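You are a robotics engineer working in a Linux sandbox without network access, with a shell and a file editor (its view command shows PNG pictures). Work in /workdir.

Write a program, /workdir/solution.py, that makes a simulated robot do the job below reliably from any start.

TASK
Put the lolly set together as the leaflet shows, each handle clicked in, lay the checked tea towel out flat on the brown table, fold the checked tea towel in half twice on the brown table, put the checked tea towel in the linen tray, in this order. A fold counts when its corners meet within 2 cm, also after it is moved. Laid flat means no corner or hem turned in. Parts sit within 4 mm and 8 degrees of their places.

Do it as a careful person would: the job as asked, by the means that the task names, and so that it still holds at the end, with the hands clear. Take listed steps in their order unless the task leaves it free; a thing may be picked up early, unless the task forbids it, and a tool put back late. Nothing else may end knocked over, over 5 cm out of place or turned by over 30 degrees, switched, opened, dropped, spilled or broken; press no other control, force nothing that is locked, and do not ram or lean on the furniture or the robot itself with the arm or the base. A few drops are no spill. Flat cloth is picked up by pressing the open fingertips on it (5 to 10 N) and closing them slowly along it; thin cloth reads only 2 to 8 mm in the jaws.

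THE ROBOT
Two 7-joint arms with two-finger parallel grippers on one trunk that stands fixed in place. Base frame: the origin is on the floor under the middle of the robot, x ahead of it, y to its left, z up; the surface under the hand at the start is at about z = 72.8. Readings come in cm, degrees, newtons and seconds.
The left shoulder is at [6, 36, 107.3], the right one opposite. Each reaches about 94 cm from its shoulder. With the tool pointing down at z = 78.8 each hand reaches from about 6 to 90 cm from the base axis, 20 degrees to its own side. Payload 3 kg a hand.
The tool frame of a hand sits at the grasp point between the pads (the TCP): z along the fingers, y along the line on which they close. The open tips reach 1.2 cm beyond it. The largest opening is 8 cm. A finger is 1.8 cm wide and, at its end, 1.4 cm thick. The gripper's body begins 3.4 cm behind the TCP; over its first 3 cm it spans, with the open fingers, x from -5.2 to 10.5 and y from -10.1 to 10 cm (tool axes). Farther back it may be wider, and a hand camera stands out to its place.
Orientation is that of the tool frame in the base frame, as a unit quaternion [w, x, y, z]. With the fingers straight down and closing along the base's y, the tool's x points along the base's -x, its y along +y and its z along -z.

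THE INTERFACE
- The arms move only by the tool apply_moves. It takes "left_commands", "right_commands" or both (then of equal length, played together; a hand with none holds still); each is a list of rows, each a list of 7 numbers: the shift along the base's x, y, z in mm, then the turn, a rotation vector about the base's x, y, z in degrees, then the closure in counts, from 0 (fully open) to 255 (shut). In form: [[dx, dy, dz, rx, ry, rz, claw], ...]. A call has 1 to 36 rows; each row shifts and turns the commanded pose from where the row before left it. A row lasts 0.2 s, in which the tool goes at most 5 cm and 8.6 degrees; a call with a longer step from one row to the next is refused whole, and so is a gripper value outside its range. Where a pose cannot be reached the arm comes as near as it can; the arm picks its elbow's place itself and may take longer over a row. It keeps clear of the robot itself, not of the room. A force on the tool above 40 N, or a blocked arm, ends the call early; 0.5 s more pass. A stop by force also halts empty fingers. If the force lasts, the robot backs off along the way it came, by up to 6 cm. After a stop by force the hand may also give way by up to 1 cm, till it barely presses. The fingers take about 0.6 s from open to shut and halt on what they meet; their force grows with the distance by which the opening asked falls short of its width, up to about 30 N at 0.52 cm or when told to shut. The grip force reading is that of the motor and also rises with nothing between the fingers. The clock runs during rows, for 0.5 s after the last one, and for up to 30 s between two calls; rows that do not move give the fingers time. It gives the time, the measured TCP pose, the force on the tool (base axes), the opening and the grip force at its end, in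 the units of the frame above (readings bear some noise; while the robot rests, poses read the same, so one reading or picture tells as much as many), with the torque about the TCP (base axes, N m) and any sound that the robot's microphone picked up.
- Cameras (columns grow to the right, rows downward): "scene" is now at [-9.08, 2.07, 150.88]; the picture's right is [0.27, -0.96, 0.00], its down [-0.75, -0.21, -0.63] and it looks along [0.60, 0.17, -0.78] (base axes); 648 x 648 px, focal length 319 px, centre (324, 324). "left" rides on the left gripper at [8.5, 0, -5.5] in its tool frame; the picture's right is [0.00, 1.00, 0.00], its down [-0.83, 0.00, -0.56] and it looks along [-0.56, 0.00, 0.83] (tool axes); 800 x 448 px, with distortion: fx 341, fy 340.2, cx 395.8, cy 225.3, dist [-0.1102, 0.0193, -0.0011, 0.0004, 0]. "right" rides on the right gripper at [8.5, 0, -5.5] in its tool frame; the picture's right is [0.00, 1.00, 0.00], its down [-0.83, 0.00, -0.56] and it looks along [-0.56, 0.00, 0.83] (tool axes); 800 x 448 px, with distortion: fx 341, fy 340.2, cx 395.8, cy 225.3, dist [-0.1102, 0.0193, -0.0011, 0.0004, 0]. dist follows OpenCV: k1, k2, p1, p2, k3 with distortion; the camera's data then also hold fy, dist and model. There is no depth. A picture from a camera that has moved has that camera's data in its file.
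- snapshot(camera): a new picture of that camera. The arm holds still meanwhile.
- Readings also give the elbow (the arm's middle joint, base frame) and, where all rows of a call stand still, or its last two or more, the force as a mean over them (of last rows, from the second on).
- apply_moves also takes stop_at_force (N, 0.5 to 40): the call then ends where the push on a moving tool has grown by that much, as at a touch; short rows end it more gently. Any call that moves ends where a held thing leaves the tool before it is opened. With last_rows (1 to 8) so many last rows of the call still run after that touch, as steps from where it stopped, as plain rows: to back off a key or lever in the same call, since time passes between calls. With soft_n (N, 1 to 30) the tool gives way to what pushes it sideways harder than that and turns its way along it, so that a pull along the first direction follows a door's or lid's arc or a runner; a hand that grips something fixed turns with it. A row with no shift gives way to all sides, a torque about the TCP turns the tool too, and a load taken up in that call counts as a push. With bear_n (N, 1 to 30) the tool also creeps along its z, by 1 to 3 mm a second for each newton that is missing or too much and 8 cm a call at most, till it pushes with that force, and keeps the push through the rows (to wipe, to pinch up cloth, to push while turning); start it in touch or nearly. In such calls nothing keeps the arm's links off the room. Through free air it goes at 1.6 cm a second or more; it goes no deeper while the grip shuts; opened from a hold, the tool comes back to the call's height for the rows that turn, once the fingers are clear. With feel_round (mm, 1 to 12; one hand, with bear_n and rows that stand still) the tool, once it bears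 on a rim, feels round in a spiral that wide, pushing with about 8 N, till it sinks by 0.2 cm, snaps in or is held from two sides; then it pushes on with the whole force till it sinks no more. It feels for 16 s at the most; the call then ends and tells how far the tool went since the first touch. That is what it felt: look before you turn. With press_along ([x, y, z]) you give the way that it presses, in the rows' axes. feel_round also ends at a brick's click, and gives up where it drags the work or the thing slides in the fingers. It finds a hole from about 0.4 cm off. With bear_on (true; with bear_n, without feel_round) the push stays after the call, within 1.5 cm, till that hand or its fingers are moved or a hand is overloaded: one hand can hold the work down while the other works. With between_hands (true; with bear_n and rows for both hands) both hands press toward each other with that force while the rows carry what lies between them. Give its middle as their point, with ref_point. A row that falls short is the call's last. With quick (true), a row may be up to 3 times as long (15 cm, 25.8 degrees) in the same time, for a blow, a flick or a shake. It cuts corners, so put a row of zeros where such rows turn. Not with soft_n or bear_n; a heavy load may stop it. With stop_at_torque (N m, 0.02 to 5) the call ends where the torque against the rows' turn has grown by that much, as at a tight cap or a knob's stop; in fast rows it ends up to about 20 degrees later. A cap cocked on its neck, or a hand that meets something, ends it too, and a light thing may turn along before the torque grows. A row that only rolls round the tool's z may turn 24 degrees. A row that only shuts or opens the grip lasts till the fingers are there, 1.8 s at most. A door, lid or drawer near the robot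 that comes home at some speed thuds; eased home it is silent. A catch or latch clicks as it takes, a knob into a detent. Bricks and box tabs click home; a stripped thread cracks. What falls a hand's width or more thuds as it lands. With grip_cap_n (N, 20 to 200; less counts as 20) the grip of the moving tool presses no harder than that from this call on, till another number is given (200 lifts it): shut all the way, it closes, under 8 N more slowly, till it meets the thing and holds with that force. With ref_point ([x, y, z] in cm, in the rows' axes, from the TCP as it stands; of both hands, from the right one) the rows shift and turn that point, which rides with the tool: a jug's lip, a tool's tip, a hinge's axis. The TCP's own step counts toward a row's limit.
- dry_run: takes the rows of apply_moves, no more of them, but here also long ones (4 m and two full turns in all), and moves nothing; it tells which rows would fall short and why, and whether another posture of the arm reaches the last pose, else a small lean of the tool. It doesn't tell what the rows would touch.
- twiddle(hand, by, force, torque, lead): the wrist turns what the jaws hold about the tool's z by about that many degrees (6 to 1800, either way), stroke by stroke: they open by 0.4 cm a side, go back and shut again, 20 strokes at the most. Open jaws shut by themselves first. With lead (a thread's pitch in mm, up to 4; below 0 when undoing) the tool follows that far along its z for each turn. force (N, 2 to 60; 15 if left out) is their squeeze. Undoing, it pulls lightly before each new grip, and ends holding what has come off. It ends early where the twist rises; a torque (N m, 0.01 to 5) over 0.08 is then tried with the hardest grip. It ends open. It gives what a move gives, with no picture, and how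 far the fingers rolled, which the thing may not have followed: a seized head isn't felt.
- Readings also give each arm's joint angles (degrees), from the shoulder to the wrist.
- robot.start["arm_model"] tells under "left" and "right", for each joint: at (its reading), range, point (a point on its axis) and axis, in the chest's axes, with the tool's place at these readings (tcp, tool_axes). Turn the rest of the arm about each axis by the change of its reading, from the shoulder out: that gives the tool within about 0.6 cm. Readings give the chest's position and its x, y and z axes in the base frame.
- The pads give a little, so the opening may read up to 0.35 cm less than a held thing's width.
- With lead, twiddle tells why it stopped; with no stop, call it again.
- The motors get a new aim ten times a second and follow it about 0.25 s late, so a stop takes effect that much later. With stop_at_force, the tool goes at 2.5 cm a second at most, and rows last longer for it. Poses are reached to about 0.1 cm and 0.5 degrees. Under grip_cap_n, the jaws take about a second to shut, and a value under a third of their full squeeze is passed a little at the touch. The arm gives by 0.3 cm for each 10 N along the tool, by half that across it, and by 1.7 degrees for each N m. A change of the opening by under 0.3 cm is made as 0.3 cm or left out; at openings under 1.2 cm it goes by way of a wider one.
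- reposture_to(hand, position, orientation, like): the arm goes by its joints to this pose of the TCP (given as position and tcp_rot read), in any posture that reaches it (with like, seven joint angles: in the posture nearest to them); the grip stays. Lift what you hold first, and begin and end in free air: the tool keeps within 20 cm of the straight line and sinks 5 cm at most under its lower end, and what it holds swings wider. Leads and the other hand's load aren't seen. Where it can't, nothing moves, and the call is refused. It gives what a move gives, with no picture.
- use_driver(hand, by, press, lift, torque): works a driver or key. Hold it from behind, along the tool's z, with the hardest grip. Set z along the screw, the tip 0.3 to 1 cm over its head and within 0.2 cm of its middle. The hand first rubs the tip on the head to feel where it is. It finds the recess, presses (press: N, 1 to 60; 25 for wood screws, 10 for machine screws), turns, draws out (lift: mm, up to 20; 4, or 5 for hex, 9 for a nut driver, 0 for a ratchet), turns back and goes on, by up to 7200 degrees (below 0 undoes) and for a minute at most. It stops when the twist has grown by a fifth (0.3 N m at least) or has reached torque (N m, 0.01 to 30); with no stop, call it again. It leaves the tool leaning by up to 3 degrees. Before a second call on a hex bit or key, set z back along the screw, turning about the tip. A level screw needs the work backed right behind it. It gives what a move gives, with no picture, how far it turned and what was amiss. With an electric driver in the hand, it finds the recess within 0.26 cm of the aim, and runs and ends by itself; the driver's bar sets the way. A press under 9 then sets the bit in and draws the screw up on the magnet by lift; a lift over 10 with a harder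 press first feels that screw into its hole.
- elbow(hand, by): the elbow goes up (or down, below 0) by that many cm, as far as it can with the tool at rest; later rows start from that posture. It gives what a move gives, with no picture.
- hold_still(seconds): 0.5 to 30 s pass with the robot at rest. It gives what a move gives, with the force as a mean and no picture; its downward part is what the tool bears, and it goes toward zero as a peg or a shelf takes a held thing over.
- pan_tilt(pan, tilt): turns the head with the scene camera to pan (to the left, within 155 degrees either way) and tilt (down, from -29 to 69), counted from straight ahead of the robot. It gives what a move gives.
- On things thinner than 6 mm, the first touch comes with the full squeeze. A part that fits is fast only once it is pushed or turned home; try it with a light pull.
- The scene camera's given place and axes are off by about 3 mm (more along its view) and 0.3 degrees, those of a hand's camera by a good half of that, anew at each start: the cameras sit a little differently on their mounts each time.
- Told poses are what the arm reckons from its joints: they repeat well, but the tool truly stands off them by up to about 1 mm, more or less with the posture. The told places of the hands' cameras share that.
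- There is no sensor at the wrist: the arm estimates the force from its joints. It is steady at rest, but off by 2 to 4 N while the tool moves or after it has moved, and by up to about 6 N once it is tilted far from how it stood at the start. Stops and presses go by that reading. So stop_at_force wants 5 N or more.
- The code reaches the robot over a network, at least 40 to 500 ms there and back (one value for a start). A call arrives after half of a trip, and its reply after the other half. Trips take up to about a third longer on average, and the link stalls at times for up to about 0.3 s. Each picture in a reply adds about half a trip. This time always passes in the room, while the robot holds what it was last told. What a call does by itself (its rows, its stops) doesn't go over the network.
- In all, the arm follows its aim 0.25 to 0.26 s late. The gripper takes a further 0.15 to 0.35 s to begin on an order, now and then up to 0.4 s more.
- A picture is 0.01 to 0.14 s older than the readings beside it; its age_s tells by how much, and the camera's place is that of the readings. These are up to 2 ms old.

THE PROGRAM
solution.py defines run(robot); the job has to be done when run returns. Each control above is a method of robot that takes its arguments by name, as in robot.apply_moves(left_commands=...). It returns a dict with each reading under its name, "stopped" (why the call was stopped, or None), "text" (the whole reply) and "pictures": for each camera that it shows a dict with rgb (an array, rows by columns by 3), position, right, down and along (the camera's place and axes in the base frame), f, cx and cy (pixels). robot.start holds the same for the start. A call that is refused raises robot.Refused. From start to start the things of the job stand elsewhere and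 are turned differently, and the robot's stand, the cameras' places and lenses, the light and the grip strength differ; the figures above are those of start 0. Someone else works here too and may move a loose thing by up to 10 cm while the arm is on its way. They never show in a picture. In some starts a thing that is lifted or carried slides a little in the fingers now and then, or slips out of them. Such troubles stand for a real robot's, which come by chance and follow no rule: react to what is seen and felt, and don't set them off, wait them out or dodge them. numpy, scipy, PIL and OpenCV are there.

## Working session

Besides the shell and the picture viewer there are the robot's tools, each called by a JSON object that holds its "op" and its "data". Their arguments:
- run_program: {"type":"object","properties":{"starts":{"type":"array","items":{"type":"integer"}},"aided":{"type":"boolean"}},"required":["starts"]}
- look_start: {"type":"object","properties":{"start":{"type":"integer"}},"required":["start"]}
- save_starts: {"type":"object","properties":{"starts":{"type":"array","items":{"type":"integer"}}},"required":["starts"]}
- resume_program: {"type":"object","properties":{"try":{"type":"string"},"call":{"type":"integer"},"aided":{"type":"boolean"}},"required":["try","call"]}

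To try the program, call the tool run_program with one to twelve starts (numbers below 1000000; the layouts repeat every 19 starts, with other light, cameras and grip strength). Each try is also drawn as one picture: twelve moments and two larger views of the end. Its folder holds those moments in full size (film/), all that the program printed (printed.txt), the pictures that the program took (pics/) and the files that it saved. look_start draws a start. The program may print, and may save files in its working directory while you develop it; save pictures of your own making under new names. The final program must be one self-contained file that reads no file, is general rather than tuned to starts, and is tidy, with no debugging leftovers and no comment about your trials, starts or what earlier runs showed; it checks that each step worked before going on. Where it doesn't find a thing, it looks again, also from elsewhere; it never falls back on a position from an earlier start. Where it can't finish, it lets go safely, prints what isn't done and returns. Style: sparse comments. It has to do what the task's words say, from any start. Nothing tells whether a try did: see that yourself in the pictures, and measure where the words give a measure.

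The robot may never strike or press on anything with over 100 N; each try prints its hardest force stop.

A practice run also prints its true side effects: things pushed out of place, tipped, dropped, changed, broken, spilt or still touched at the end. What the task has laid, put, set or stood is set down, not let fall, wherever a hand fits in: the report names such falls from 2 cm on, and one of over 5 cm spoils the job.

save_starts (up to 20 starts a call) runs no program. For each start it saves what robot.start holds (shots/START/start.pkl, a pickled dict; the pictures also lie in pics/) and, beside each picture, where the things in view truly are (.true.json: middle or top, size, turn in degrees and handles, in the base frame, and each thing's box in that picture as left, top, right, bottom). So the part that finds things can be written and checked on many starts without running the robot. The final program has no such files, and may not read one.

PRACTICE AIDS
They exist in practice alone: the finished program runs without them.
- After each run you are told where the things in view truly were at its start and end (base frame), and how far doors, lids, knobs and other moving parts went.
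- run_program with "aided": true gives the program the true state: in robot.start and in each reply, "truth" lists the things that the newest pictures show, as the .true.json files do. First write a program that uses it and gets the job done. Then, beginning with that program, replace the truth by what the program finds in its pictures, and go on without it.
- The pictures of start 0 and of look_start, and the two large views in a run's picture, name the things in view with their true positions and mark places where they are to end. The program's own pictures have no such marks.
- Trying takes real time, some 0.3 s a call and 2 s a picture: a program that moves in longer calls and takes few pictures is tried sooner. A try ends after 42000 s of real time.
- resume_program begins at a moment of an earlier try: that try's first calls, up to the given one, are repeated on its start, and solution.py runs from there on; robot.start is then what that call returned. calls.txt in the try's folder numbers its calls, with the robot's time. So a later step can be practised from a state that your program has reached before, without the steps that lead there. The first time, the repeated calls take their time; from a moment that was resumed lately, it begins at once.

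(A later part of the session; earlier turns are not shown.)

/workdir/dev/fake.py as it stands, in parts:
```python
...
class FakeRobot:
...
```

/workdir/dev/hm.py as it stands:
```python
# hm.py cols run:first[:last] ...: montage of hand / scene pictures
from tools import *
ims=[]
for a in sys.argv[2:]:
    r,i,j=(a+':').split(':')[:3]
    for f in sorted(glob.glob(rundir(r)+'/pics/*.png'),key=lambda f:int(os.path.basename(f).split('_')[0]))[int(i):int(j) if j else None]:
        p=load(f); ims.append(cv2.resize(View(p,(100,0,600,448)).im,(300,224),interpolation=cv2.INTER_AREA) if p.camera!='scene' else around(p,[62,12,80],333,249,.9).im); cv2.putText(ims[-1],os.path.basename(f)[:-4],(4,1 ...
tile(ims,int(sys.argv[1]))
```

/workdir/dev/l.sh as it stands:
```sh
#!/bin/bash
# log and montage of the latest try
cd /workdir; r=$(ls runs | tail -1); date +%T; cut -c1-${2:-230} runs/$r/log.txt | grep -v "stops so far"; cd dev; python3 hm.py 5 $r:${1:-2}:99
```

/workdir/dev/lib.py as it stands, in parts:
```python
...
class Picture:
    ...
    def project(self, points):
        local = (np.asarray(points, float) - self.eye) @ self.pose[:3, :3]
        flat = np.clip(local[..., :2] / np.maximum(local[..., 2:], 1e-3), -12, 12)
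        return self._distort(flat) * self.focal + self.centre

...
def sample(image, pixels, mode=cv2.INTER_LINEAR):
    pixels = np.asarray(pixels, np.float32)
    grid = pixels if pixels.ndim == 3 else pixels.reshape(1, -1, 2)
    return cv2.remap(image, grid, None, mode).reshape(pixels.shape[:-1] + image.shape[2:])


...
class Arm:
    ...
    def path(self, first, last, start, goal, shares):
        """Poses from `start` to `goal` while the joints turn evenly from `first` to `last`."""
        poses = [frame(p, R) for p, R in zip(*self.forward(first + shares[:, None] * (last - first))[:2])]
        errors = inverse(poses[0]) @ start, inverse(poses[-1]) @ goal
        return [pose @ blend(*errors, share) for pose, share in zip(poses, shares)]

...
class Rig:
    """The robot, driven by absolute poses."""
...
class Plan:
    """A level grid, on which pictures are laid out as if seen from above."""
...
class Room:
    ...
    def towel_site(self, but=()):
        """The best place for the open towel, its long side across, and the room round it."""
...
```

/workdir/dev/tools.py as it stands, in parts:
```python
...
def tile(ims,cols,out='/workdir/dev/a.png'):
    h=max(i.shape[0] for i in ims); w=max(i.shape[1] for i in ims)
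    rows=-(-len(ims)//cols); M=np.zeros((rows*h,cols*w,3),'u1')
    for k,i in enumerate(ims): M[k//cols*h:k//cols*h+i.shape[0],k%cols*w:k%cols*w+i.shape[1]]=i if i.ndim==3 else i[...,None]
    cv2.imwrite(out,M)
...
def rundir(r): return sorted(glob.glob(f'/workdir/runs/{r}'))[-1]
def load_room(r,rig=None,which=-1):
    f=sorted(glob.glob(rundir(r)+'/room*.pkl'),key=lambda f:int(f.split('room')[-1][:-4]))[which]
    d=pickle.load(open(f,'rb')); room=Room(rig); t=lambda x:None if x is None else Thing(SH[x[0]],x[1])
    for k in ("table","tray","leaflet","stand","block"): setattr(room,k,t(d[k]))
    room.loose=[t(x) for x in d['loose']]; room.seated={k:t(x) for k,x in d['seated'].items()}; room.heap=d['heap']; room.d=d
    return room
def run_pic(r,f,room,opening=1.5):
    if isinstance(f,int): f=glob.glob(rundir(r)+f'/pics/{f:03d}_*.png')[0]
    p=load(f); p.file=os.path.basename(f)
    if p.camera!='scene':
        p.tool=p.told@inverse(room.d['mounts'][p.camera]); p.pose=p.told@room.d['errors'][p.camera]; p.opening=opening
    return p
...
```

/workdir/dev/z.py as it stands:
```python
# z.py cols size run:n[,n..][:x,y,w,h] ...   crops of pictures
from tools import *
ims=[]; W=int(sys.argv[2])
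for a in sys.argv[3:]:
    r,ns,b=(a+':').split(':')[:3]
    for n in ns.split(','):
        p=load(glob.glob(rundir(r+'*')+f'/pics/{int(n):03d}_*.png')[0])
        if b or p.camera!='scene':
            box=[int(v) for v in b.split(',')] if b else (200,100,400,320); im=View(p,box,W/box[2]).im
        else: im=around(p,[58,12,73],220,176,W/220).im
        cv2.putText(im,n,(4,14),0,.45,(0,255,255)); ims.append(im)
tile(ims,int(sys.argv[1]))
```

```bash
cd /workdir/dev; ./l.sh 3
```

```text
09:05:03
[5 977s 4r] tray shares [0.98 0.98]
[5 977s 4r] tray [60.25 60.59 73.14] -5.13 [(None, -95.0)]
[8 981s 7r] SHEET 1.00 51.6 36.0 corners [0.61 0.9  0.31 0.89] hems [0.86 0.56 0.41 0.58] at [0.5  1.38] 0 | 18.3,26.6,-0.0 -16.9,26.3,-0.0 -17.5,-24.9,-0.0 17.9,-24.8,0.2 1.0 tcp
[43 1053s 88r]    square [-0.2   0.16] 0.0 40 28
[43 1053s 88r]    square [-1.9  -1.74] 0.23 23 13
[46 1062s 93r]    square [-0.34 -0.03] 0.09 40 40
[46 1062s 93r]    square [-0.06  0.25] 0.14 40 40
[47 1062s 94r] measured 18.2,26.3 20.2,-24.7 -17.8,-24.5 -17.0,26.3 sides [51.04 37.99 50.82 35.2 ] lacks [ 0.14 -3.68  0.    0.28] | 18.4,26.5,-0.0 -17.0,26.3,-0.0 -17.5,-24.8,-0.0 17.9,-24.8,0.2 1.0 tcp
[49 1065s 96r] corner left [-16.96  26.25] -41 angle 94 off 0.1 | 18.4,26.5,-0.0 -17.0,26.3,-0.0 -17.5,-24.8,-0.0 17.9,-24.8,0.2 1.0 tcp
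[55 1083s 122r] pinch left w [6.8] touch [-0.13] lean [(0, 0)] [0.18]
[57 1085s 129r] corner right [-17.9  -23.92] 49 angle 96 off 0.6 | 18.6,26.6,-0.0 -15.3,24.9,0.6 -18.1,-24.1,-0.0 17.7,-24.9,0.2 0.99 tcp [-15.7  25.3   0.6]
[63 1103s 168r] pinch right w [6.8] touch [-0.04] lean [(0, 0)] [0.21]
[65 1111s 190r]    taut 49.5 [ 0.5 -1.9  0.1] [-2.7  1.8 -0.8] False
[67 1114s 196r] sheet | 20.1,24.9,6.1 19.4,24.4,38.1 18.4,-25.3,38.5 21.9,-26.5,9.1 0.11 tcp [19.  24.7 38. ] [ 19.  -24.7  38.4]
[74 1132s 232r] SHEET 0.98 51.6 35.9 corners [0.82 0.9  1.56 2.21] hems [0.64 1.01 2.41 0.72] at [-0.07  0.85] 2 | 18.0,25.6,-0.0 -16.7,25.3,-0.0 -18.1,-23.8,-0.0 16.6,-26.0,0.3 0.98 tcp
[76 1137s 236r] corner left [17.93 25.48] -127 angle 94 off 0.9 | 18.0,25.6,-0.0 -16.7,25.3,-0.0 -18.1,-23.8,-0.0 16.6,-26.0,0.3 0.98 tcp
[82 1155s 265r] pinch left w [6.6] touch [-0.14] lean [(0, 0)] [0.18]
[84 1159s 279r] corner right [ 16.93 -24.89] 140 angle 98 off 0.6 | 17.2,24.8,1.8 -15.9,26.6,-0.0 -18.0,-24.9,0.3 17.2,-25.1,0.3 0.96 tcp [16.8 24.4  0.5]
[86 1161s 283r] corner right [ 16.96 -24.85] 141 angle 98 off 0.1 | 17.2,24.8,1.8 -15.9,26.6,-0.0 -18.0,-24.9,0.3 17.2,-25.1,0.3 0.96 tcp [16.8 24.4  0.5]
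[92 1183s 342r] pinch right w [7.8] touch [-0.01] lean [(35, 0)] [0.21]
[94 1191s 366r]    taut 49.16 [ 3.6 -7.8 -0.1] [-1.3  7.6 -0.1] False
[98 1200s 389r] sheet | -24.8,24.9,28.8 -26.4,23.6,-2.6 -28.0,-27.2,-1.9 -25.8,-24.3,25.9 0.12 tcp [-25.5  24.6  27.6] [-25.6 -24.6  27. ]
[105 1219s 420r] SHEET 0.96 51.9 35.6 corners [0.18 3.32 1.55 1.36] hems [1.13 1.93 1.1  0.76] at [-0.63 -0.71] 1 | 16.4,25.2,0.9 -17.8,24.1,-0.0 -16.5,-27.5,0.2 14.6,-21.1,0.8 0.96 tcp
[107 1222s 423r] corner left [-17.72  23.9 ] -43 angle 99 off 1.6 | 16.4,25.2,0.9 -17.8,24.1,-0.0 -16.5,-27.5,0.2 14.6,-21.1,0.8 0.96 tcp
[113 1244s 454r] pinch left w [7.] touch [-0.13] lean [(12, 0)] [0.21]
[115 1247s 462r] corner right [-17.18 -26.04] 51 angle 98 off 1.2 | 16.8,25.3,0.5 -16.3,22.3,0.6 -17.2,-26.4,0.2 14.5,-21.3,0.6 0.94 tcp [-16.6  22.8   0.7]
[121 1269s 518r] pinch right w [7.] touch [-0.03] lean [(0, 0)] [0.21]
[123 1277s 539r]    taut 49.45 [ 2.6 -1.9  0.4] [-1.8  3.3  1.3] False
[125 1280s 545r] sheet | 20.4,26.0,6.5 19.3,24.4,38.0 18.4,-25.3,38.3 18.6,-22.2,7.7 0.11 tcp [19.  24.8 38. ] [ 19.  -24.7  38.3]
[132 1298s 578r] SHEET 0.99 51.5 36.3 corners [0.74 2.7  0.76 2.3 ] hems [1.45 1.14 0.78 0.88] at [0.67 1.25] 1 | 18.0,26.6,-0.0 -16.8,25.2,-0.0 -16.9,-25.2,0.5 15.9,-20.8,-0.0 0.99 tcp
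[165 1367s 660r]    square [-0.07 -0.06] 0.1 40 29
[165 1367s 660r]    square [-1.9   1.96] 0.05 18 10
[168 1376s 665r]    square [-0.46 -0.19] 0.1 40 40
[168 1376s 665r]    square [-0.18  0.21] 0.09 40 40
[169 1376s 666r] measured 17.6,26.3 18.0,-25.0 -17.3,-25.0 -17.5,25.7 sides [51.28 35.32 50.66 35.17] lacks [ 0.01 -3.78  0.1   0.39] | 18.1,26.6,-0.0 -17.2,25.7,-0.0 -17.0,-25.2,0.3 15.9,-20.8,-0.0 0.99 tcp
[171 1379s 669r] corner right [-17.04 -24.92] 49 angle 89 off 0.9 | 18.1,26.6,-0.0 -17.2,25.7,-0.0 -17.0,-25.2,0.3 15.9,-20.8,-0.0 0.99 tcp
[177 1400s 703r] pinch right w [6.2] touch [-0.05] lean [(0, 0)] [0.21]
[179 1408s 724r] hang 56.3 | 2.4,14.7,9.9 2.8,4.7,22.1 0.1,5.2,66.8 0.2,3.1,38.1 0.09 tcp [ 0.  6. 67.]
[184 1419s 752r] corner left [0.06 4.86] -101 angle 84 off 0.3 | 0.3,5.0,0.1 4.8,-18.1,-0.0 0.0,-36.7,32.5 -0.8,-35.6,1.9 0.23 tcp [ -0.  -36.   32.3]
[190 1436s 794r] pinch left w [5.6] touch [-0.13] lean [(0, 0)] [0.21]
[192 1445s 821r] stretch 57.65 [ 0.6 -1.6  0. ] [-1.7  1.  -0.6] False
[194 1453s 845r] flaps 31 | -15.5,22.0,6.0 7.0,8.4,1.0 -15.4,-29.7,5.2 8.2,-14.8,0.2 0.45 tcp [-15.5  21.1   5. ] [-15.5 -28.9   5. ]
[198 1460s 866r] corner right [  7.87 -14.42] 177 angle 102 off 1.6 | -15.5,22.0,6.0 7.0,8.4,1.0 -12.2,-33.5,-0.0 8.2,-14.8,0.2 0.46 tcp [-15.5  21.1   5. ]
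[204 1476s 908r] pinch right w [7.8] touch [0.02] lean [(0, 180)] [0.18]
[206 1484s 932r]    taut 48.7 [ 1.4 -3.6  1. ] [-1.1  2.9  0.4] True
[207 1487s 937r]    taut 49.37 [ 1.  -7.9  0.8] [-1.8  6.3  0.5] False
[211 1496s 961r] sheet | -24.6,25.4,28.4 -27.6,26.7,-1.1 -27.7,-24.2,-4.9 -25.6,-24.7,27.1 0.11 tcp [-25.5  24.7  27.6] [-25.5 -24.8  27. ]
[218 1514s 992r] SHEET 0.96 51.2 36.3 corners [0.42 3.91 1.03 2.3 ] hems [1.55 2.02 1.53 1.13] at [-0.83  0.63] 1 | 17.5,25.3,1.3 -16.3,26.1,-0.0 -18.4,-25.3,0.3 13.4,-19.6,0.4 0.95 tcp
[220 1518s 994r] corner left [-16.26  26.12] -48 angle 95 off 2.5 | 17.5,25.3,1.3 -16.3,26.1,-0.0 -18.4,-25.3,0.3 13.4,-19.6,0.4 0.95 tcp
[226 1538s 1025r] pinch left w [6.8] touch [-0.13] lean [(12, 0)] [0.21]
[228 1541s 1034r] corner right [-18.36 -25.22] 53 angle 93 off 1.1 | 17.3,25.5,1.1 -15.0,24.6,0.6 -18.4,-25.3,0.3 13.4,-19.6,0.4 0.94 tcp [-15.2  25.    0.7]
[234 1558s 1073r] pinch right w [6.6] touch [-0.03] lean [(0, 0)] [0.18]
[236 1566s 1095r]    taut 49.55 [ 2.3 -1.5 -0.6] [-3.9  2.  -0.3] False
[238 1569s 1101r] sheet | 18.1,24.5,5.1 19.3,24.4,38.0 18.4,-25.3,38.5 18.8,-23.8,8.9 0.11 tcp [19.  24.7 38. ] [ 19.  -24.8  38.4]
[245 1588s 1133r] SHEET 0.99 51.8 35.8 corners [0.54 2.22 0.94 1.34] hems [1.41 0.83 0.59 0.96] at [1.2 0.9] 0 | 16.1,25.6,-0.0 -15.9,25.6,0.6 -16.8,-25.4,0.6 16.8,-22.4,-0.0 0.98 tcp
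[278 1658s 1212r]    square [-0.67  0.29] 0.15 40 19
[281 1666s 1218r]    square [-0.    0.03] 0.1 40 40
[281 1666s 1218r]    square [-0.08  0.59] 0.18 40 40
[282 1666s 1218r] measured 17.4,25.7 17.5,-24.0 -17.2,-25.1 -16.0,25.8 sides [49.7  34.76 50.97 33.42] lacks [ 0.63 -3.55  0.02 -0.06] | 15.6,25.4,-0.0 -16.1,25.8,0.5 -16.9,-25.6,0.3 16.8,-22.4,-0.0 0.98 tcp
[284 1670s 1221r] corner left [-15.99  25.66] -42 angle 95 off 0.2 | 15.6,25.4,-0.0 -16.1,25.8,0.5 -16.9,-25.6,0.3 16.8,-22.4,-0.0 0.98 tcp
[290 1692s 1257r] pinch left w [6.4] touch [-0.13] lean [(0, 0)] [0.21]
[292 1694s 1264r] corner right [-17.19 -25.02] 52 angle 93 off 0.1 | 15.7,25.4,-0.0 -14.7,24.4,0.6 -17.3,-25.2,0.3 16.7,-22.4,-0.0 0.97 tcp [-14.7  24.6   0.5]
[297 1712s 1306r]    SPIKE stopped in row 12 (right hand): the force on the tool passed its limit at 40 N (
[299 1718s 1322r] pinch right w [6.4] touch [-0.06] lean [(0, 0)] [0.23]
[301 1726s 1343r]    taut 49.5 [ 1.3 -0.4  0.5] [-2.9  0.3  1.2] False
[303 1729s 1348r] sheet | 18.7,25.7,6.0 19.0,24.6,38.2 18.4,-25.4,38.5 19.2,-22.9,7.9 0.11 tcp [19.  24.8 38. ] [ 19.  -24.8  38.4]
[310 1747s 1381r] SHEET 0.98 51.8 35.6 corners [1.09 2.34 0.67 1.72] hems [1.4  0.83 0.4  1.25] at [1.3 1.3] 0 | 15.7,26.1,-0.0 -16.3,25.4,0.4 -16.5,-25.3,0.6 16.9,-21.9,-0.0 0.97 tcp
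[344 1819s 1469r]    square [-0.37 -0.69] 0.19 39 20
[347 1828s 1476r]    square [ 0.19 -0.29] 0.09 40 40
[347 1828s 1476r]    square [0.36 0.14] 0.12 40 40
[348 1828s 1476r] measured 16.6,26.6 17.5,-23.6 -16.4,-25.1 -16.2,25.5 sides [50.15 33.95 50.6  32.79] lacks [ 0.31 -3.69 -0.42 -0.28] | 15.5,25.9,-0.0 -16.2,25.7,0.3 -16.6,-25.4,0.3 16.9,-21.7,-0.0 0.97 tcp
[350 1831s 1479r] corner left [-16.2   25.61] -39 angle 93 off 0.1 | 15.5,25.9,-0.0 -16.2,25.7,0.3 -16.6,-25.4,0.3 16.9,-21.7,-0.0 0.97 tcp
[356 1849s 1504r] pinch left w [6.4] touch [-0.13] lean [(0, 0)] [0.18]
[358 1851s 1511r] corner right [-16.88 -24.53] 52 angle 92 off 0.7 | 15.5,25.9,-0.0 -14.9,24.3,0.6 -17.1,-24.7,0.3 16.9,-21.8,-0.0 0.96 tcp [-15.1  24.5   0.4]
[364 1867s 1551r] pinch right w [6.] touch [-0.03] lean [(0, 0)] [0.21]
[366 1876s 1573r]    taut 49.54 [ 1.2 -3.9  1.5] [-3.9  2.7 -0.9] False
[368 1878s 1580r] sheet | 18.0,25.0,6.7 19.1,24.6,38.1 18.6,-25.3,38.3 20.1,-23.6,9.7 0.1 tcp [19.  24.8 38. ] [ 19.1 -24.7  38.4]
[375 1897s 1616r] SHEET 0.98 52.1 35.6 corners [2.4  2.34 0.82 2.55] hems [1.79 0.57 0.59 1.41] at [0.41 1.49] 1 | 14.7,26.0,-0.0 -16.5,25.6,0.1 -17.8,-24.6,0.3 15.7,-22.0,-0.0 0.94 tcp
[409 1970s 1711r]    square [-0.3   0.39] 0.18 40 18
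[409 1970s 1711r]    square [-1.59 -4.58] 0.42 9 20
[412 1978s 1717r]    square [-0.04 -0.35] 0.16 40 40
[412 1978s 1717r]    square [-0.26  0.23] 0.16 40 40
[413 1978s 1718r] measured 16.7,26.0 16.5,-23.6 -18.4,-24.2 -16.9,26.0 sides [49.59 34.84 50.24 33.56] lacks [ 0.26 -0.03  0.2  -0.03] | 15.1,26.0,-0.0 -16.7,26.4,0.2 -18.1,-24.6,0.1 15.7,-22.0,-0.0 0.94 tcp
[415 1982s 1720r] corner right [-18.   -24.41] 49 angle 94 off 1.0 | 15.1,26.0,-0.0 -16.7,26.4,0.2 -18.1,-24.6,0.1 15.7,-22.0,-0.0 0.94 tcp
[421 2001s 1750r] pinch right w [6.4] touch [-0.04] lean [(0, 0)] [0.26]
[423 2008s 1769r] hang 58.7 | 1.6,12.1,6.5 3.9,9.0,18.1 -0.4,5.5,67.7 -1.7,12.6,35.5 0.1 tcp [ 0.  6. 67.]
[427 2020s 1797r] corner left [0.2  7.05] -99 angle 94 off 0.5 | -1.1,6.3,-0.0 0.9,-19.3,0.3 0.1,-36.1,35.8 0.8,-20.5,6.3 0.28 tcp [ -0.  -36.   34.8]
[433 2041s 1846r] pinch left w [6.2] touch [-0.13] lean [(0, 0)] [0.29]
[435 2051s 1872r] stretch 57.68 [-0.6 -0.9 -1. ] [-1.4  1.4  0.8] False
[437 2058s 1892r] flaps 35 | -15.5,20.7,5.1 5.6,10.7,1.1 -15.5,-29.1,6.0 5.3,-12.7,-0.0 0.46 tcp [-15.4  21.    5. ] [-15.5 -29.    5. ]
[441 2065s 1913r] corner right [  7.97 -10.37] -162 angle 136 off 4.4 | -15.5,20.7,5.1 5.6,10.7,1.1 -10.0,-33.5,0.4 5.3,-12.7,-0.0 0.47 tcp [-15.4  21.    5. ]
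[447 2087s 1982r] pinch right w [8.] touch [0.23] lean [(0, 180)] [0.29]
[449 2094s 2007r]    taut 44.34 [ 2.3 -2.7 -0.3] [-2.1  2.1 -0.5] True
[450 2096s 2011r]    taut 45.35 [ 0.8 -3.   0.2] [-1.7  5.6 -0.6] True
[451 2097s 2015r]    taut 45.85 [ 0.9 -5.3 -0.1] [-1.6  6.6  0.3] True
[455 2107s 2046r] sheet | -26.2,22.9,26.0 -26.0,24.1,-0.8 -18.6,-22.0,0.1 -23.3,-22.7,25.8 0.12 tcp [-25.6  22.7  27.6] [-25.4 -22.8  27. ]
[461 2123s 2081r] SHEET 0.89 47.9 36.0 corners [1.77 0.23 0.63 1.84] hems [1.88 0.42 1.24 1.52] at [1.53 0.36] 0 | 15.1,21.4,-0.0 -14.6,23.9,0.2 -16.3,-20.3,-0.0 16.9,-21.7,-0.0 0.87 tcp
[463 2126s 2084r] corner left [-14.65  23.72] -43 angle 96 off 1.9 | 15.1,21.4,-0.0 -14.6,23.9,0.2 -16.3,-20.3,-0.0 16.9,-21.7,-0.0 0.87 tcp
[468 2140s 2101r]    SPIKE stopped in row 11 (left hand): the force on the tool passed its limit at 50 N (t
[470 2146s 2118r] pinch left w [6.8] touch [-0.12] lean [(0, 0)] [0.18]
[472 2150s 2128r] corner right [-16.37 -23.65] 49 angle 101 off 0.2 | 15.1,21.4,-0.0 -13.7,22.5,0.7 -16.3,-20.2,-0.0 16.9,-21.7,-0.0 0.86 tcp [-13.7  22.6   0.7]
[478 2172s 2202r] pinch right w [7.] touch [-0.05] lean [(0, 0)] [0.31]
[480 2180s 2230r]    taut 47.96 [ 0.1 -5.9  0.8] [-2.3  5.2  0.7] True
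[481 2182s 2237r]    taut 48.86 [  2.1 -11.5   1.4] [-2.4 11.1  0.7] False
[483 2185s 2246r] sheet | 19.4,22.4,6.0 19.0,24.4,38.1 19.6,-23.9,38.5 18.4,-20.3,7.7 0.08 tcp [19.  24.4 38. ] [ 19.  -24.5  38.4]
[491 2205s 2286r] SHEET 0.90 49.1 35.4 corners [1.11 1.57 2.4  0.77] hems [1.37 2.77 0.39 0.78] at [0.77 0.9 ] 1 | 18.1,24.0,-0.0 -16.4,24.8,0.5 -16.3,-21.9,0.3 14.8,-23.0,-0.0 0.89 tcp
[493 2208s 2289r] corner left [-16.33  24.68] -42 angle 93 off 1.1 | 18.1,24.0,-0.0 -16.4,24.8,0.5 -16.3,-21.9,0.3 14.8,-23.0,-0.0 0.89 tcp
[499 2228s 2326r] pinch left w [6.4] touch [-0.13] lean [(12, 0)] [0.26]
[501 2231s 2336r] corner right [-16.41 -21.79] 63 angle 97 off 1.8 | 18.2,23.9,-0.0 -15.5,23.6,0.7 -16.3,-21.9,0.2 14.8,-23.0,-0.0 0.89 tcp [-15.3  23.5   0.8]
[507 2248s 2385r] pinch right w [6.2] touch [-0.03] lean [(0, 0)] [1.27]
[509 2256s 2409r]    taut 45.85 [ 0.  -2.9 -0.6] [-2.5  3.3 -0.1] True
[510 2258s 2415r]    taut 46.85 [ 1.6 -5.6  0.2] [-2.2  6.1 -0.1] True
[512 2259s 2420r] TROUBLE the towel is not in the left hand 16.4,1.9,1.3 10.4,-10.3,-0.0 17.3,-26.4,39.6 16.4,-30.5,9.3 0.18 tcp [ 18.7 -24.8  38.4]
[519 2279s 2470r] SHEET 0.23 28.5 20.2 corners [7.28 4.6  4.56 4.02] hems [5.42 2.98 3.4  5.48] at [11.95 -7.3 ] 88 | 16.7,2.0,1.6 9.7,-9.1,-0.0 3.6,-10.0,5.0 0.0,-4.1,1.5 0.23 tcp
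[521 2284s 2475r] corner left [17.28  2.11] -56 angle 106 off 1.4 | 16.7,2.0,1.6 9.7,-9.1,-0.0 3.6,-10.0,5.0 0.0,-4.1,1.5 0.23 tcp
[527 2310s 2531r] pinch left w [6.6] touch [0.] lean [(0, 0)] [0.31]
[529 2317s 2556r] hang 51.6 | -0.1,-20.0,66.6 -1.2,-31.7,40.1 -3.6,-29.5,11.5 -2.4,-27.0,22.2 0.08 tcp [  0.  -22.   66.9]
[535 2328s 2588r] corner right [ -3.4  -22.39] 65 angle 54 off 1.4 | -0.1,21.8,28.4 7.5,21.7,0.7 -3.2,-22.9,0.2 -5.6,-4.4,1.6 0.24 tcp [-0.  20.  27.6]
[541 2344s 2629r] pinch right w [4.] touch [-0.02] lean [(0, 0)] [0.21]
[547 2360s 2676r] hang 53.0 | 2.6,6.5,10.5 -2.6,3.3,21.8 -0.4,3.8,67.2 1.1,11.9,39.1 0.08 tcp [-0.   6.  66.9]
[551 2373s 2711r] corner left [5.92 2.5 ] -99 angle 79 off 1.0 | 6.0,2.7,1.5 -5.9,-11.0,-0.0 0.1,-37.8,30.5 2.1,-20.5,4.1 0.24 tcp [  0.  -36.1  29.1]
[553 2377s 2720r]   elbow left [-2.87 -8.44  1.63] [-1.74 -4.87  0.53] [0.05 0.17]
[558 2394s 2763r] pinch left w [5.2] touch [-0.15] lean [(0, 0)] [0.26]
[564 2411s 2812r] hang 57.6 | -0.4,-20.6,67.5 -5.9,-24.2,37.7 -2.2,-21.3,10.6 -3.7,-25.8,23.9 0.08 tcp [  0.1 -21.9  66.9]
[568 2423s 2846r] corner right [ -0.32 -14.49] 61 angle 96 off 1.7 | 0.0,20.8,34.9 1.3,20.8,2.8 -0.2,-10.9,-0.0 -0.3,6.7,1.9 0.21 tcp [-0.  19.9 33.7]
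[574 2443s 2895r] pinch right w [6.8] touch [0.] lean [(0, 0)] [0.34]
[576 2453s 2928r] stretch 57.63 [1.4 0.5 0.6] [-2.1  1.2  1. ] False
[578 2460s 2956r] flaps 33 | -15.5,22.0,6.2 3.2,3.9,2.3 -15.7,-28.2,3.3 2.8,-15.2,-0.0 0.45 tcp [-15.5  21.1   5. ] [-15.4 -29.    5. ]
[582 2468s 2981r] corner right [  4.49 -14.42] -173 angle 129 off 5.0 | -15.4,21.9,6.2 3.2,3.9,2.3 -12.0,-28.1,0.3 2.8,-15.2,-0.0 0.46 tcp [-15.5  21.    5. ]
[588 2491s 3048r] pinch right w [8.] touch [0.16] lean [(0, 180)] [0.36]
[590 2498s 3075r]    taut 44.93 [ 2.1 -2.8  0.5] [-1.5  2.7  0.9] True
[591 2499s 3080r]    taut 45.87 [ 3.1 -6.3  0.2] [-2.7  7.1  2.4] True
[592 2501s 3086r]    taut 46.43 [  3.2 -10.3   1. ] [-3.2  9.3  1.4] True
[596 2510s 3117r] sheet | -25.3,22.9,28.6 -26.0,21.0,-3.1 -29.1,-24.4,-3.0 -25.4,-23.1,26.9 0.11 tcp [-25.5  23.   27.6] [-25.4 -23.1  27. ]
[603 2529s 3152r] SHEET 0.95 51.3 36.7 corners [0.82 5.45 2.39 1.06] hems [2.11 4.2  1.49 0.64] at [ 0.24 -3.5 ] 3 | 17.3,21.4,0.8 -18.1,20.8,-0.0 -14.5,-30.4,-0.0 17.4,-22.4,-0.0 0.95 tcp
[605 2532s 3155r] corner left [-17.92  20.69] -41 angle 104 off 1.4 | 17.3,21.4,0.8 -18.1,20.8,-0.0 -14.5,-30.4,-0.0 17.4,-22.4,-0.0 0.95 tcp
[611 2552s 3185r] pinch left w [7.4] touch [-0.15] lean [(12, 0)] [0.18]
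[613 2555s 3193r] corner right [-15.24 -29.96] 55 angle 104 off 1.7 | 17.3,21.4,0.8 -16.2,19.0,0.6 -15.1,-30.2,-0.0 17.0,-23.1,-0.0 0.94 tcp [-16.8  19.6   0.7]
[619 2575s 3242r] pinch right w [7.6] touch [-0.05] lean [(0, 0)] [0.26]
[621 2583s 3267r]    taut 49.54 [ 1.2 -2.5  0.9] [-2.9  2.8  1.3] False
[623 2586s 3277r] sheet | 24.0,24.4,5.4 19.6,24.2,38.0 18.1,-25.6,38.9 20.0,-23.3,8.5 0.09 tcp [19.  24.8 37.9] [ 19.  -24.8  38.4]
[627 2600s 3313r] File "solution.py", line 2571, in experiment File "solution.py", line 2499, in put_towel_away File "solution.py", line 2118, in spread <run_path>.Failure: the towel does not come to lie flat
```

View /workdir/dev/a.png

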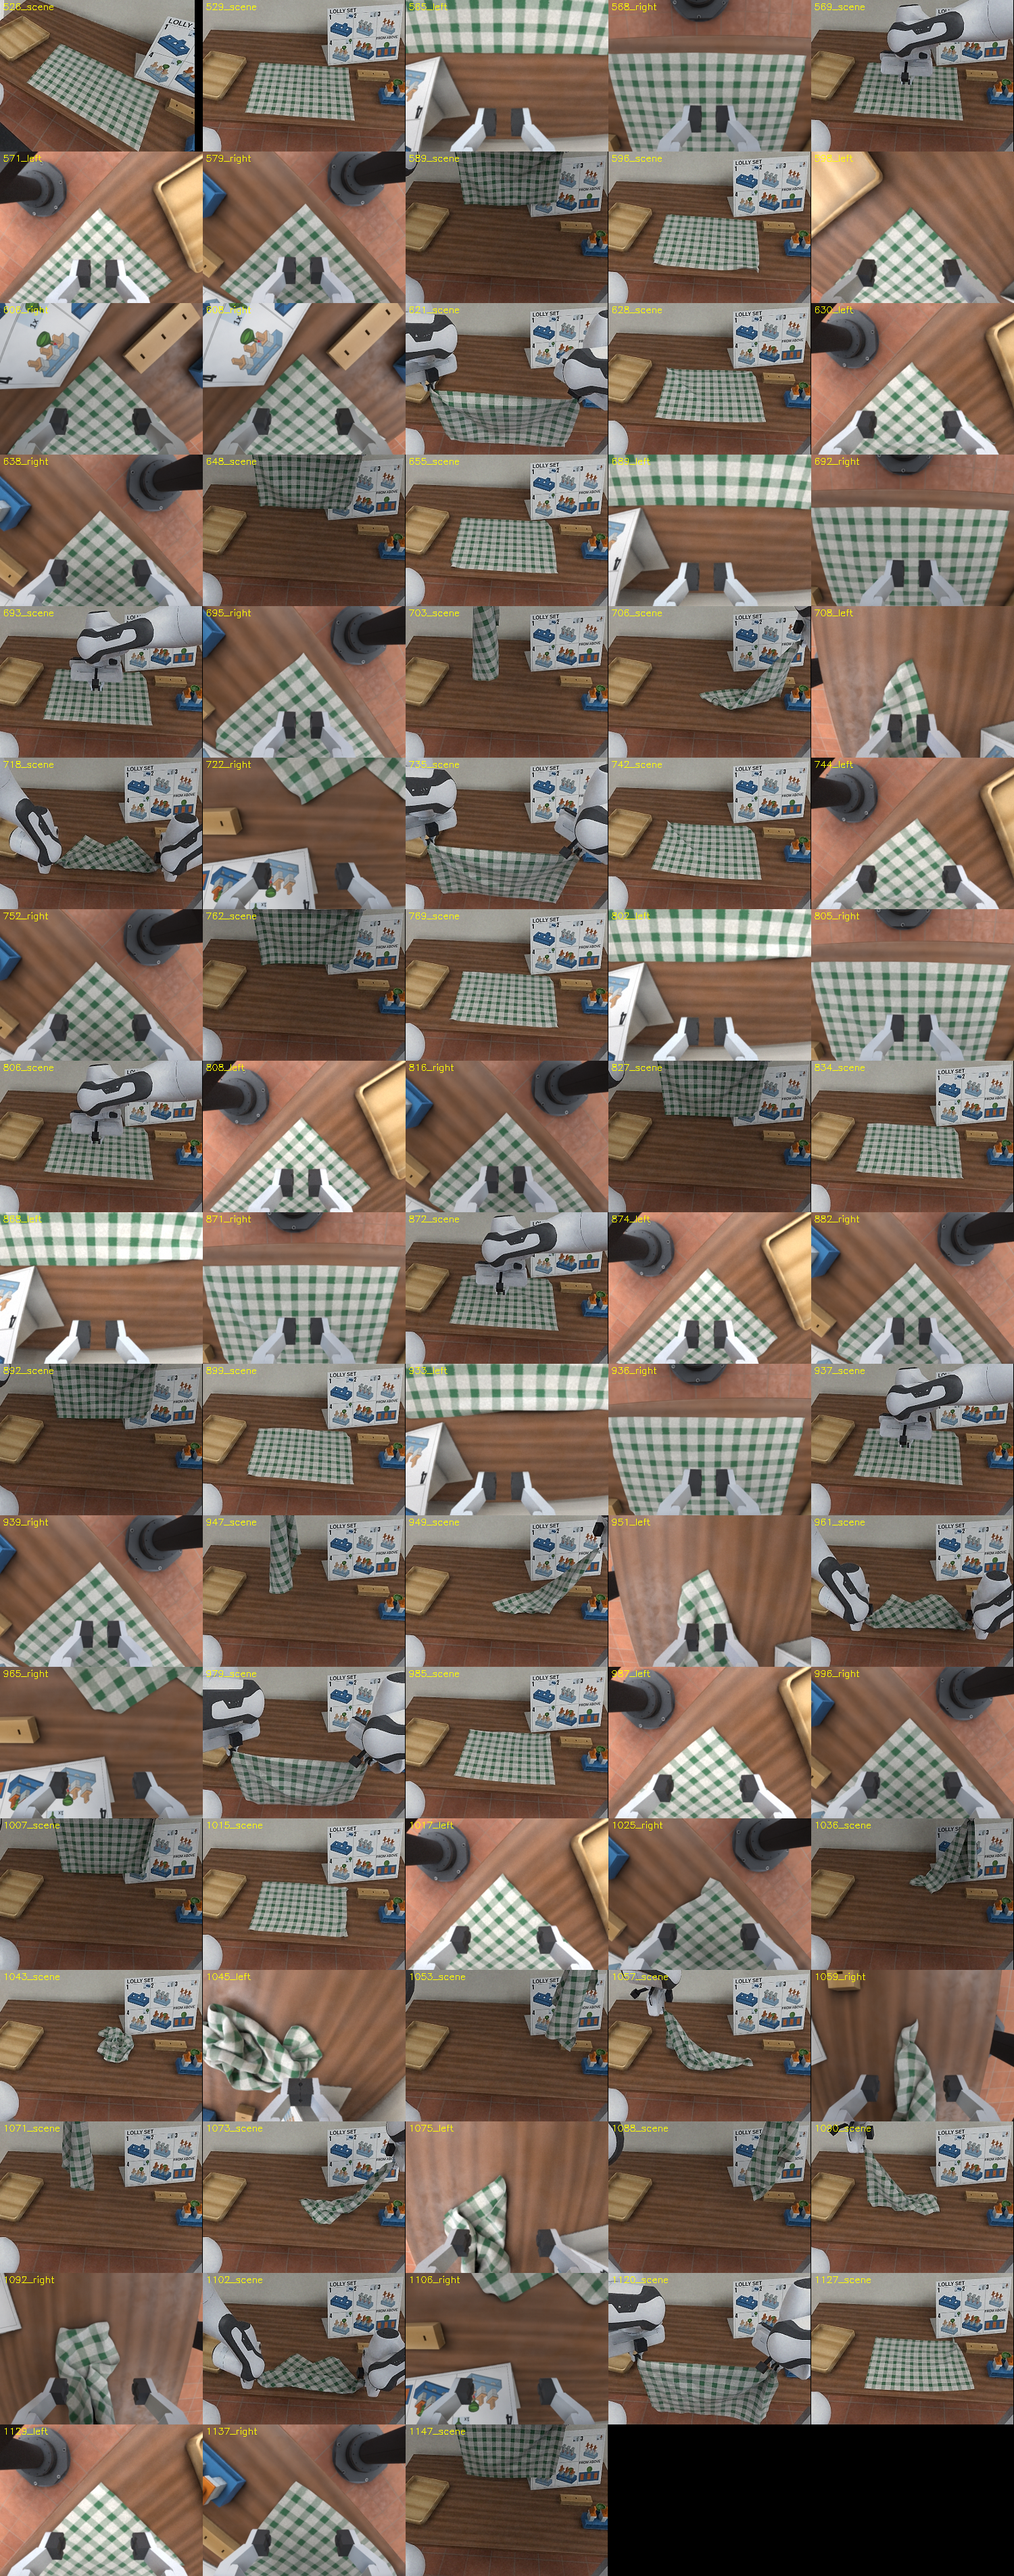

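```bash
cd /workdir/dev; cat > pv.py <<'E'
# pv.py cols cell run:n,n:a0,a1,l0,l1 ... plan views in site frame
from tools import *
from fake import FakeRobot
ims=[]
for a in sys.argv[3:]:
    r,ns,b=a.split(':'); r=os.path.basename(rundir(r+'*')); room=load_room(r); st=int(r.split('start')[1])%19
    room.rig=Rig(FakeRobot(st)); site=room.towel_site()[0]; b=[float(v) for v in b.split(',')]
    for n in ns.split(','):
        p=run_pic(r,int(n),room,8); plan=Plan(site,b[:2],b[2:],float(sys.argv[2]))
        im=np.ascontiguousarray(sample(p.rgb,p.project(plan.points+.2*Z),cv2.INTER_CUBIC).transpose(1,0,2)[::-1,::-1,::-1]); cv2.putText(im,f'{st}:{n}',(4,14),0,.45,(0,255,255)); ims.append(im)
tile(ims,int(sys.argv[1]))
E
python3 pv.py 4 0.16 071:596,628,655,742,769,985,1015,1127,565,689,802,933:-23,23,-32,32
```

```text
(no output)
```

View /workdir/dev/a.png

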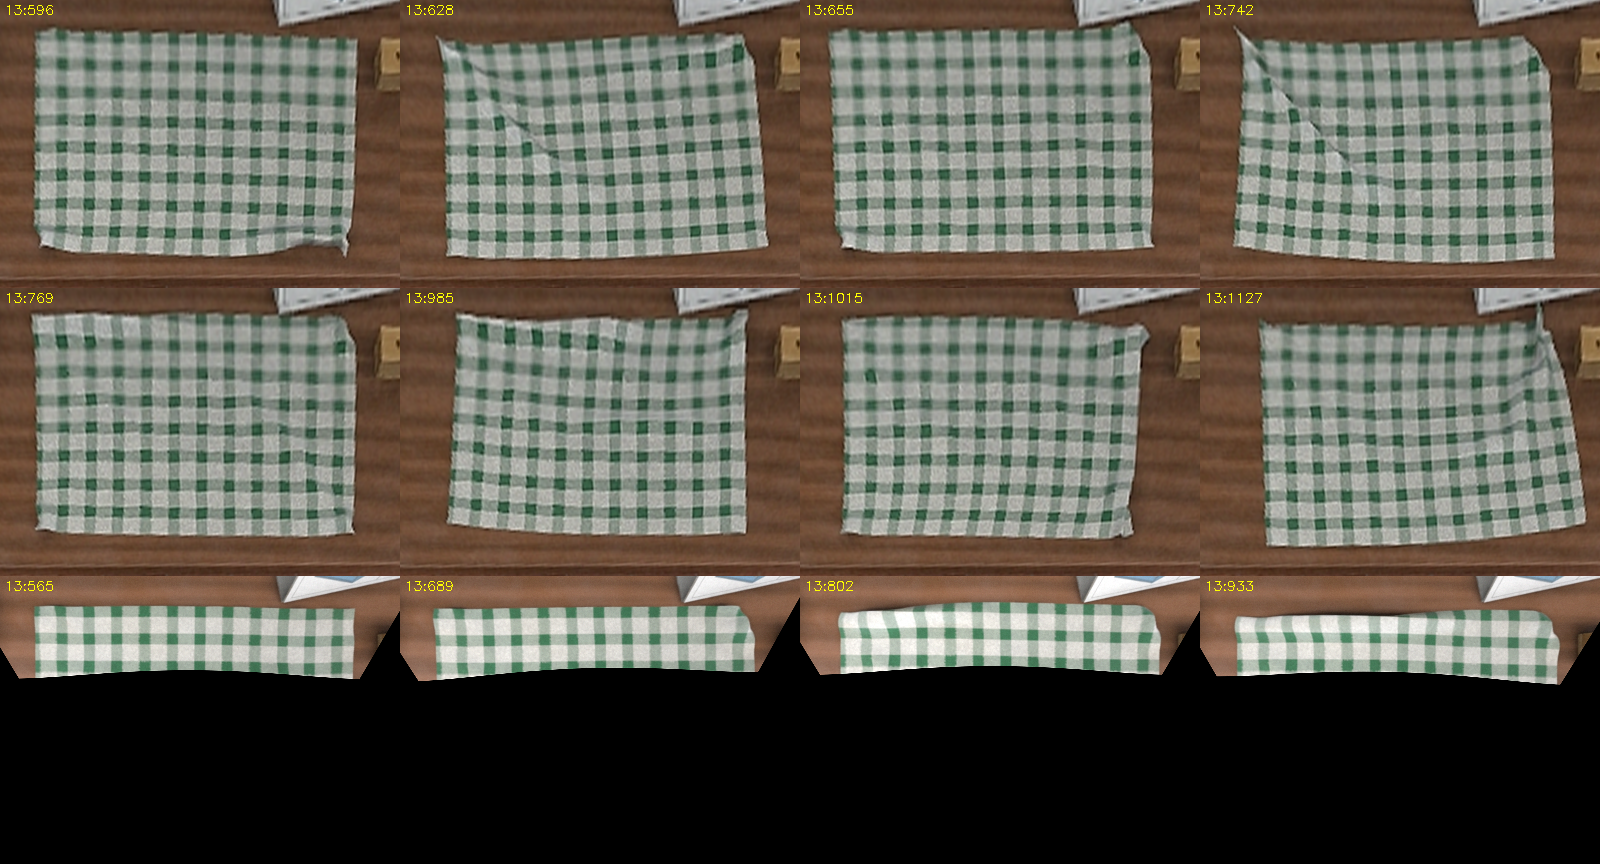

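```bash
cd /workdir/dev; python3 z.py 2 640 071:621,735:120,270,400,220 071:589,648:200,110,280,154
```

```text
(no output)
```

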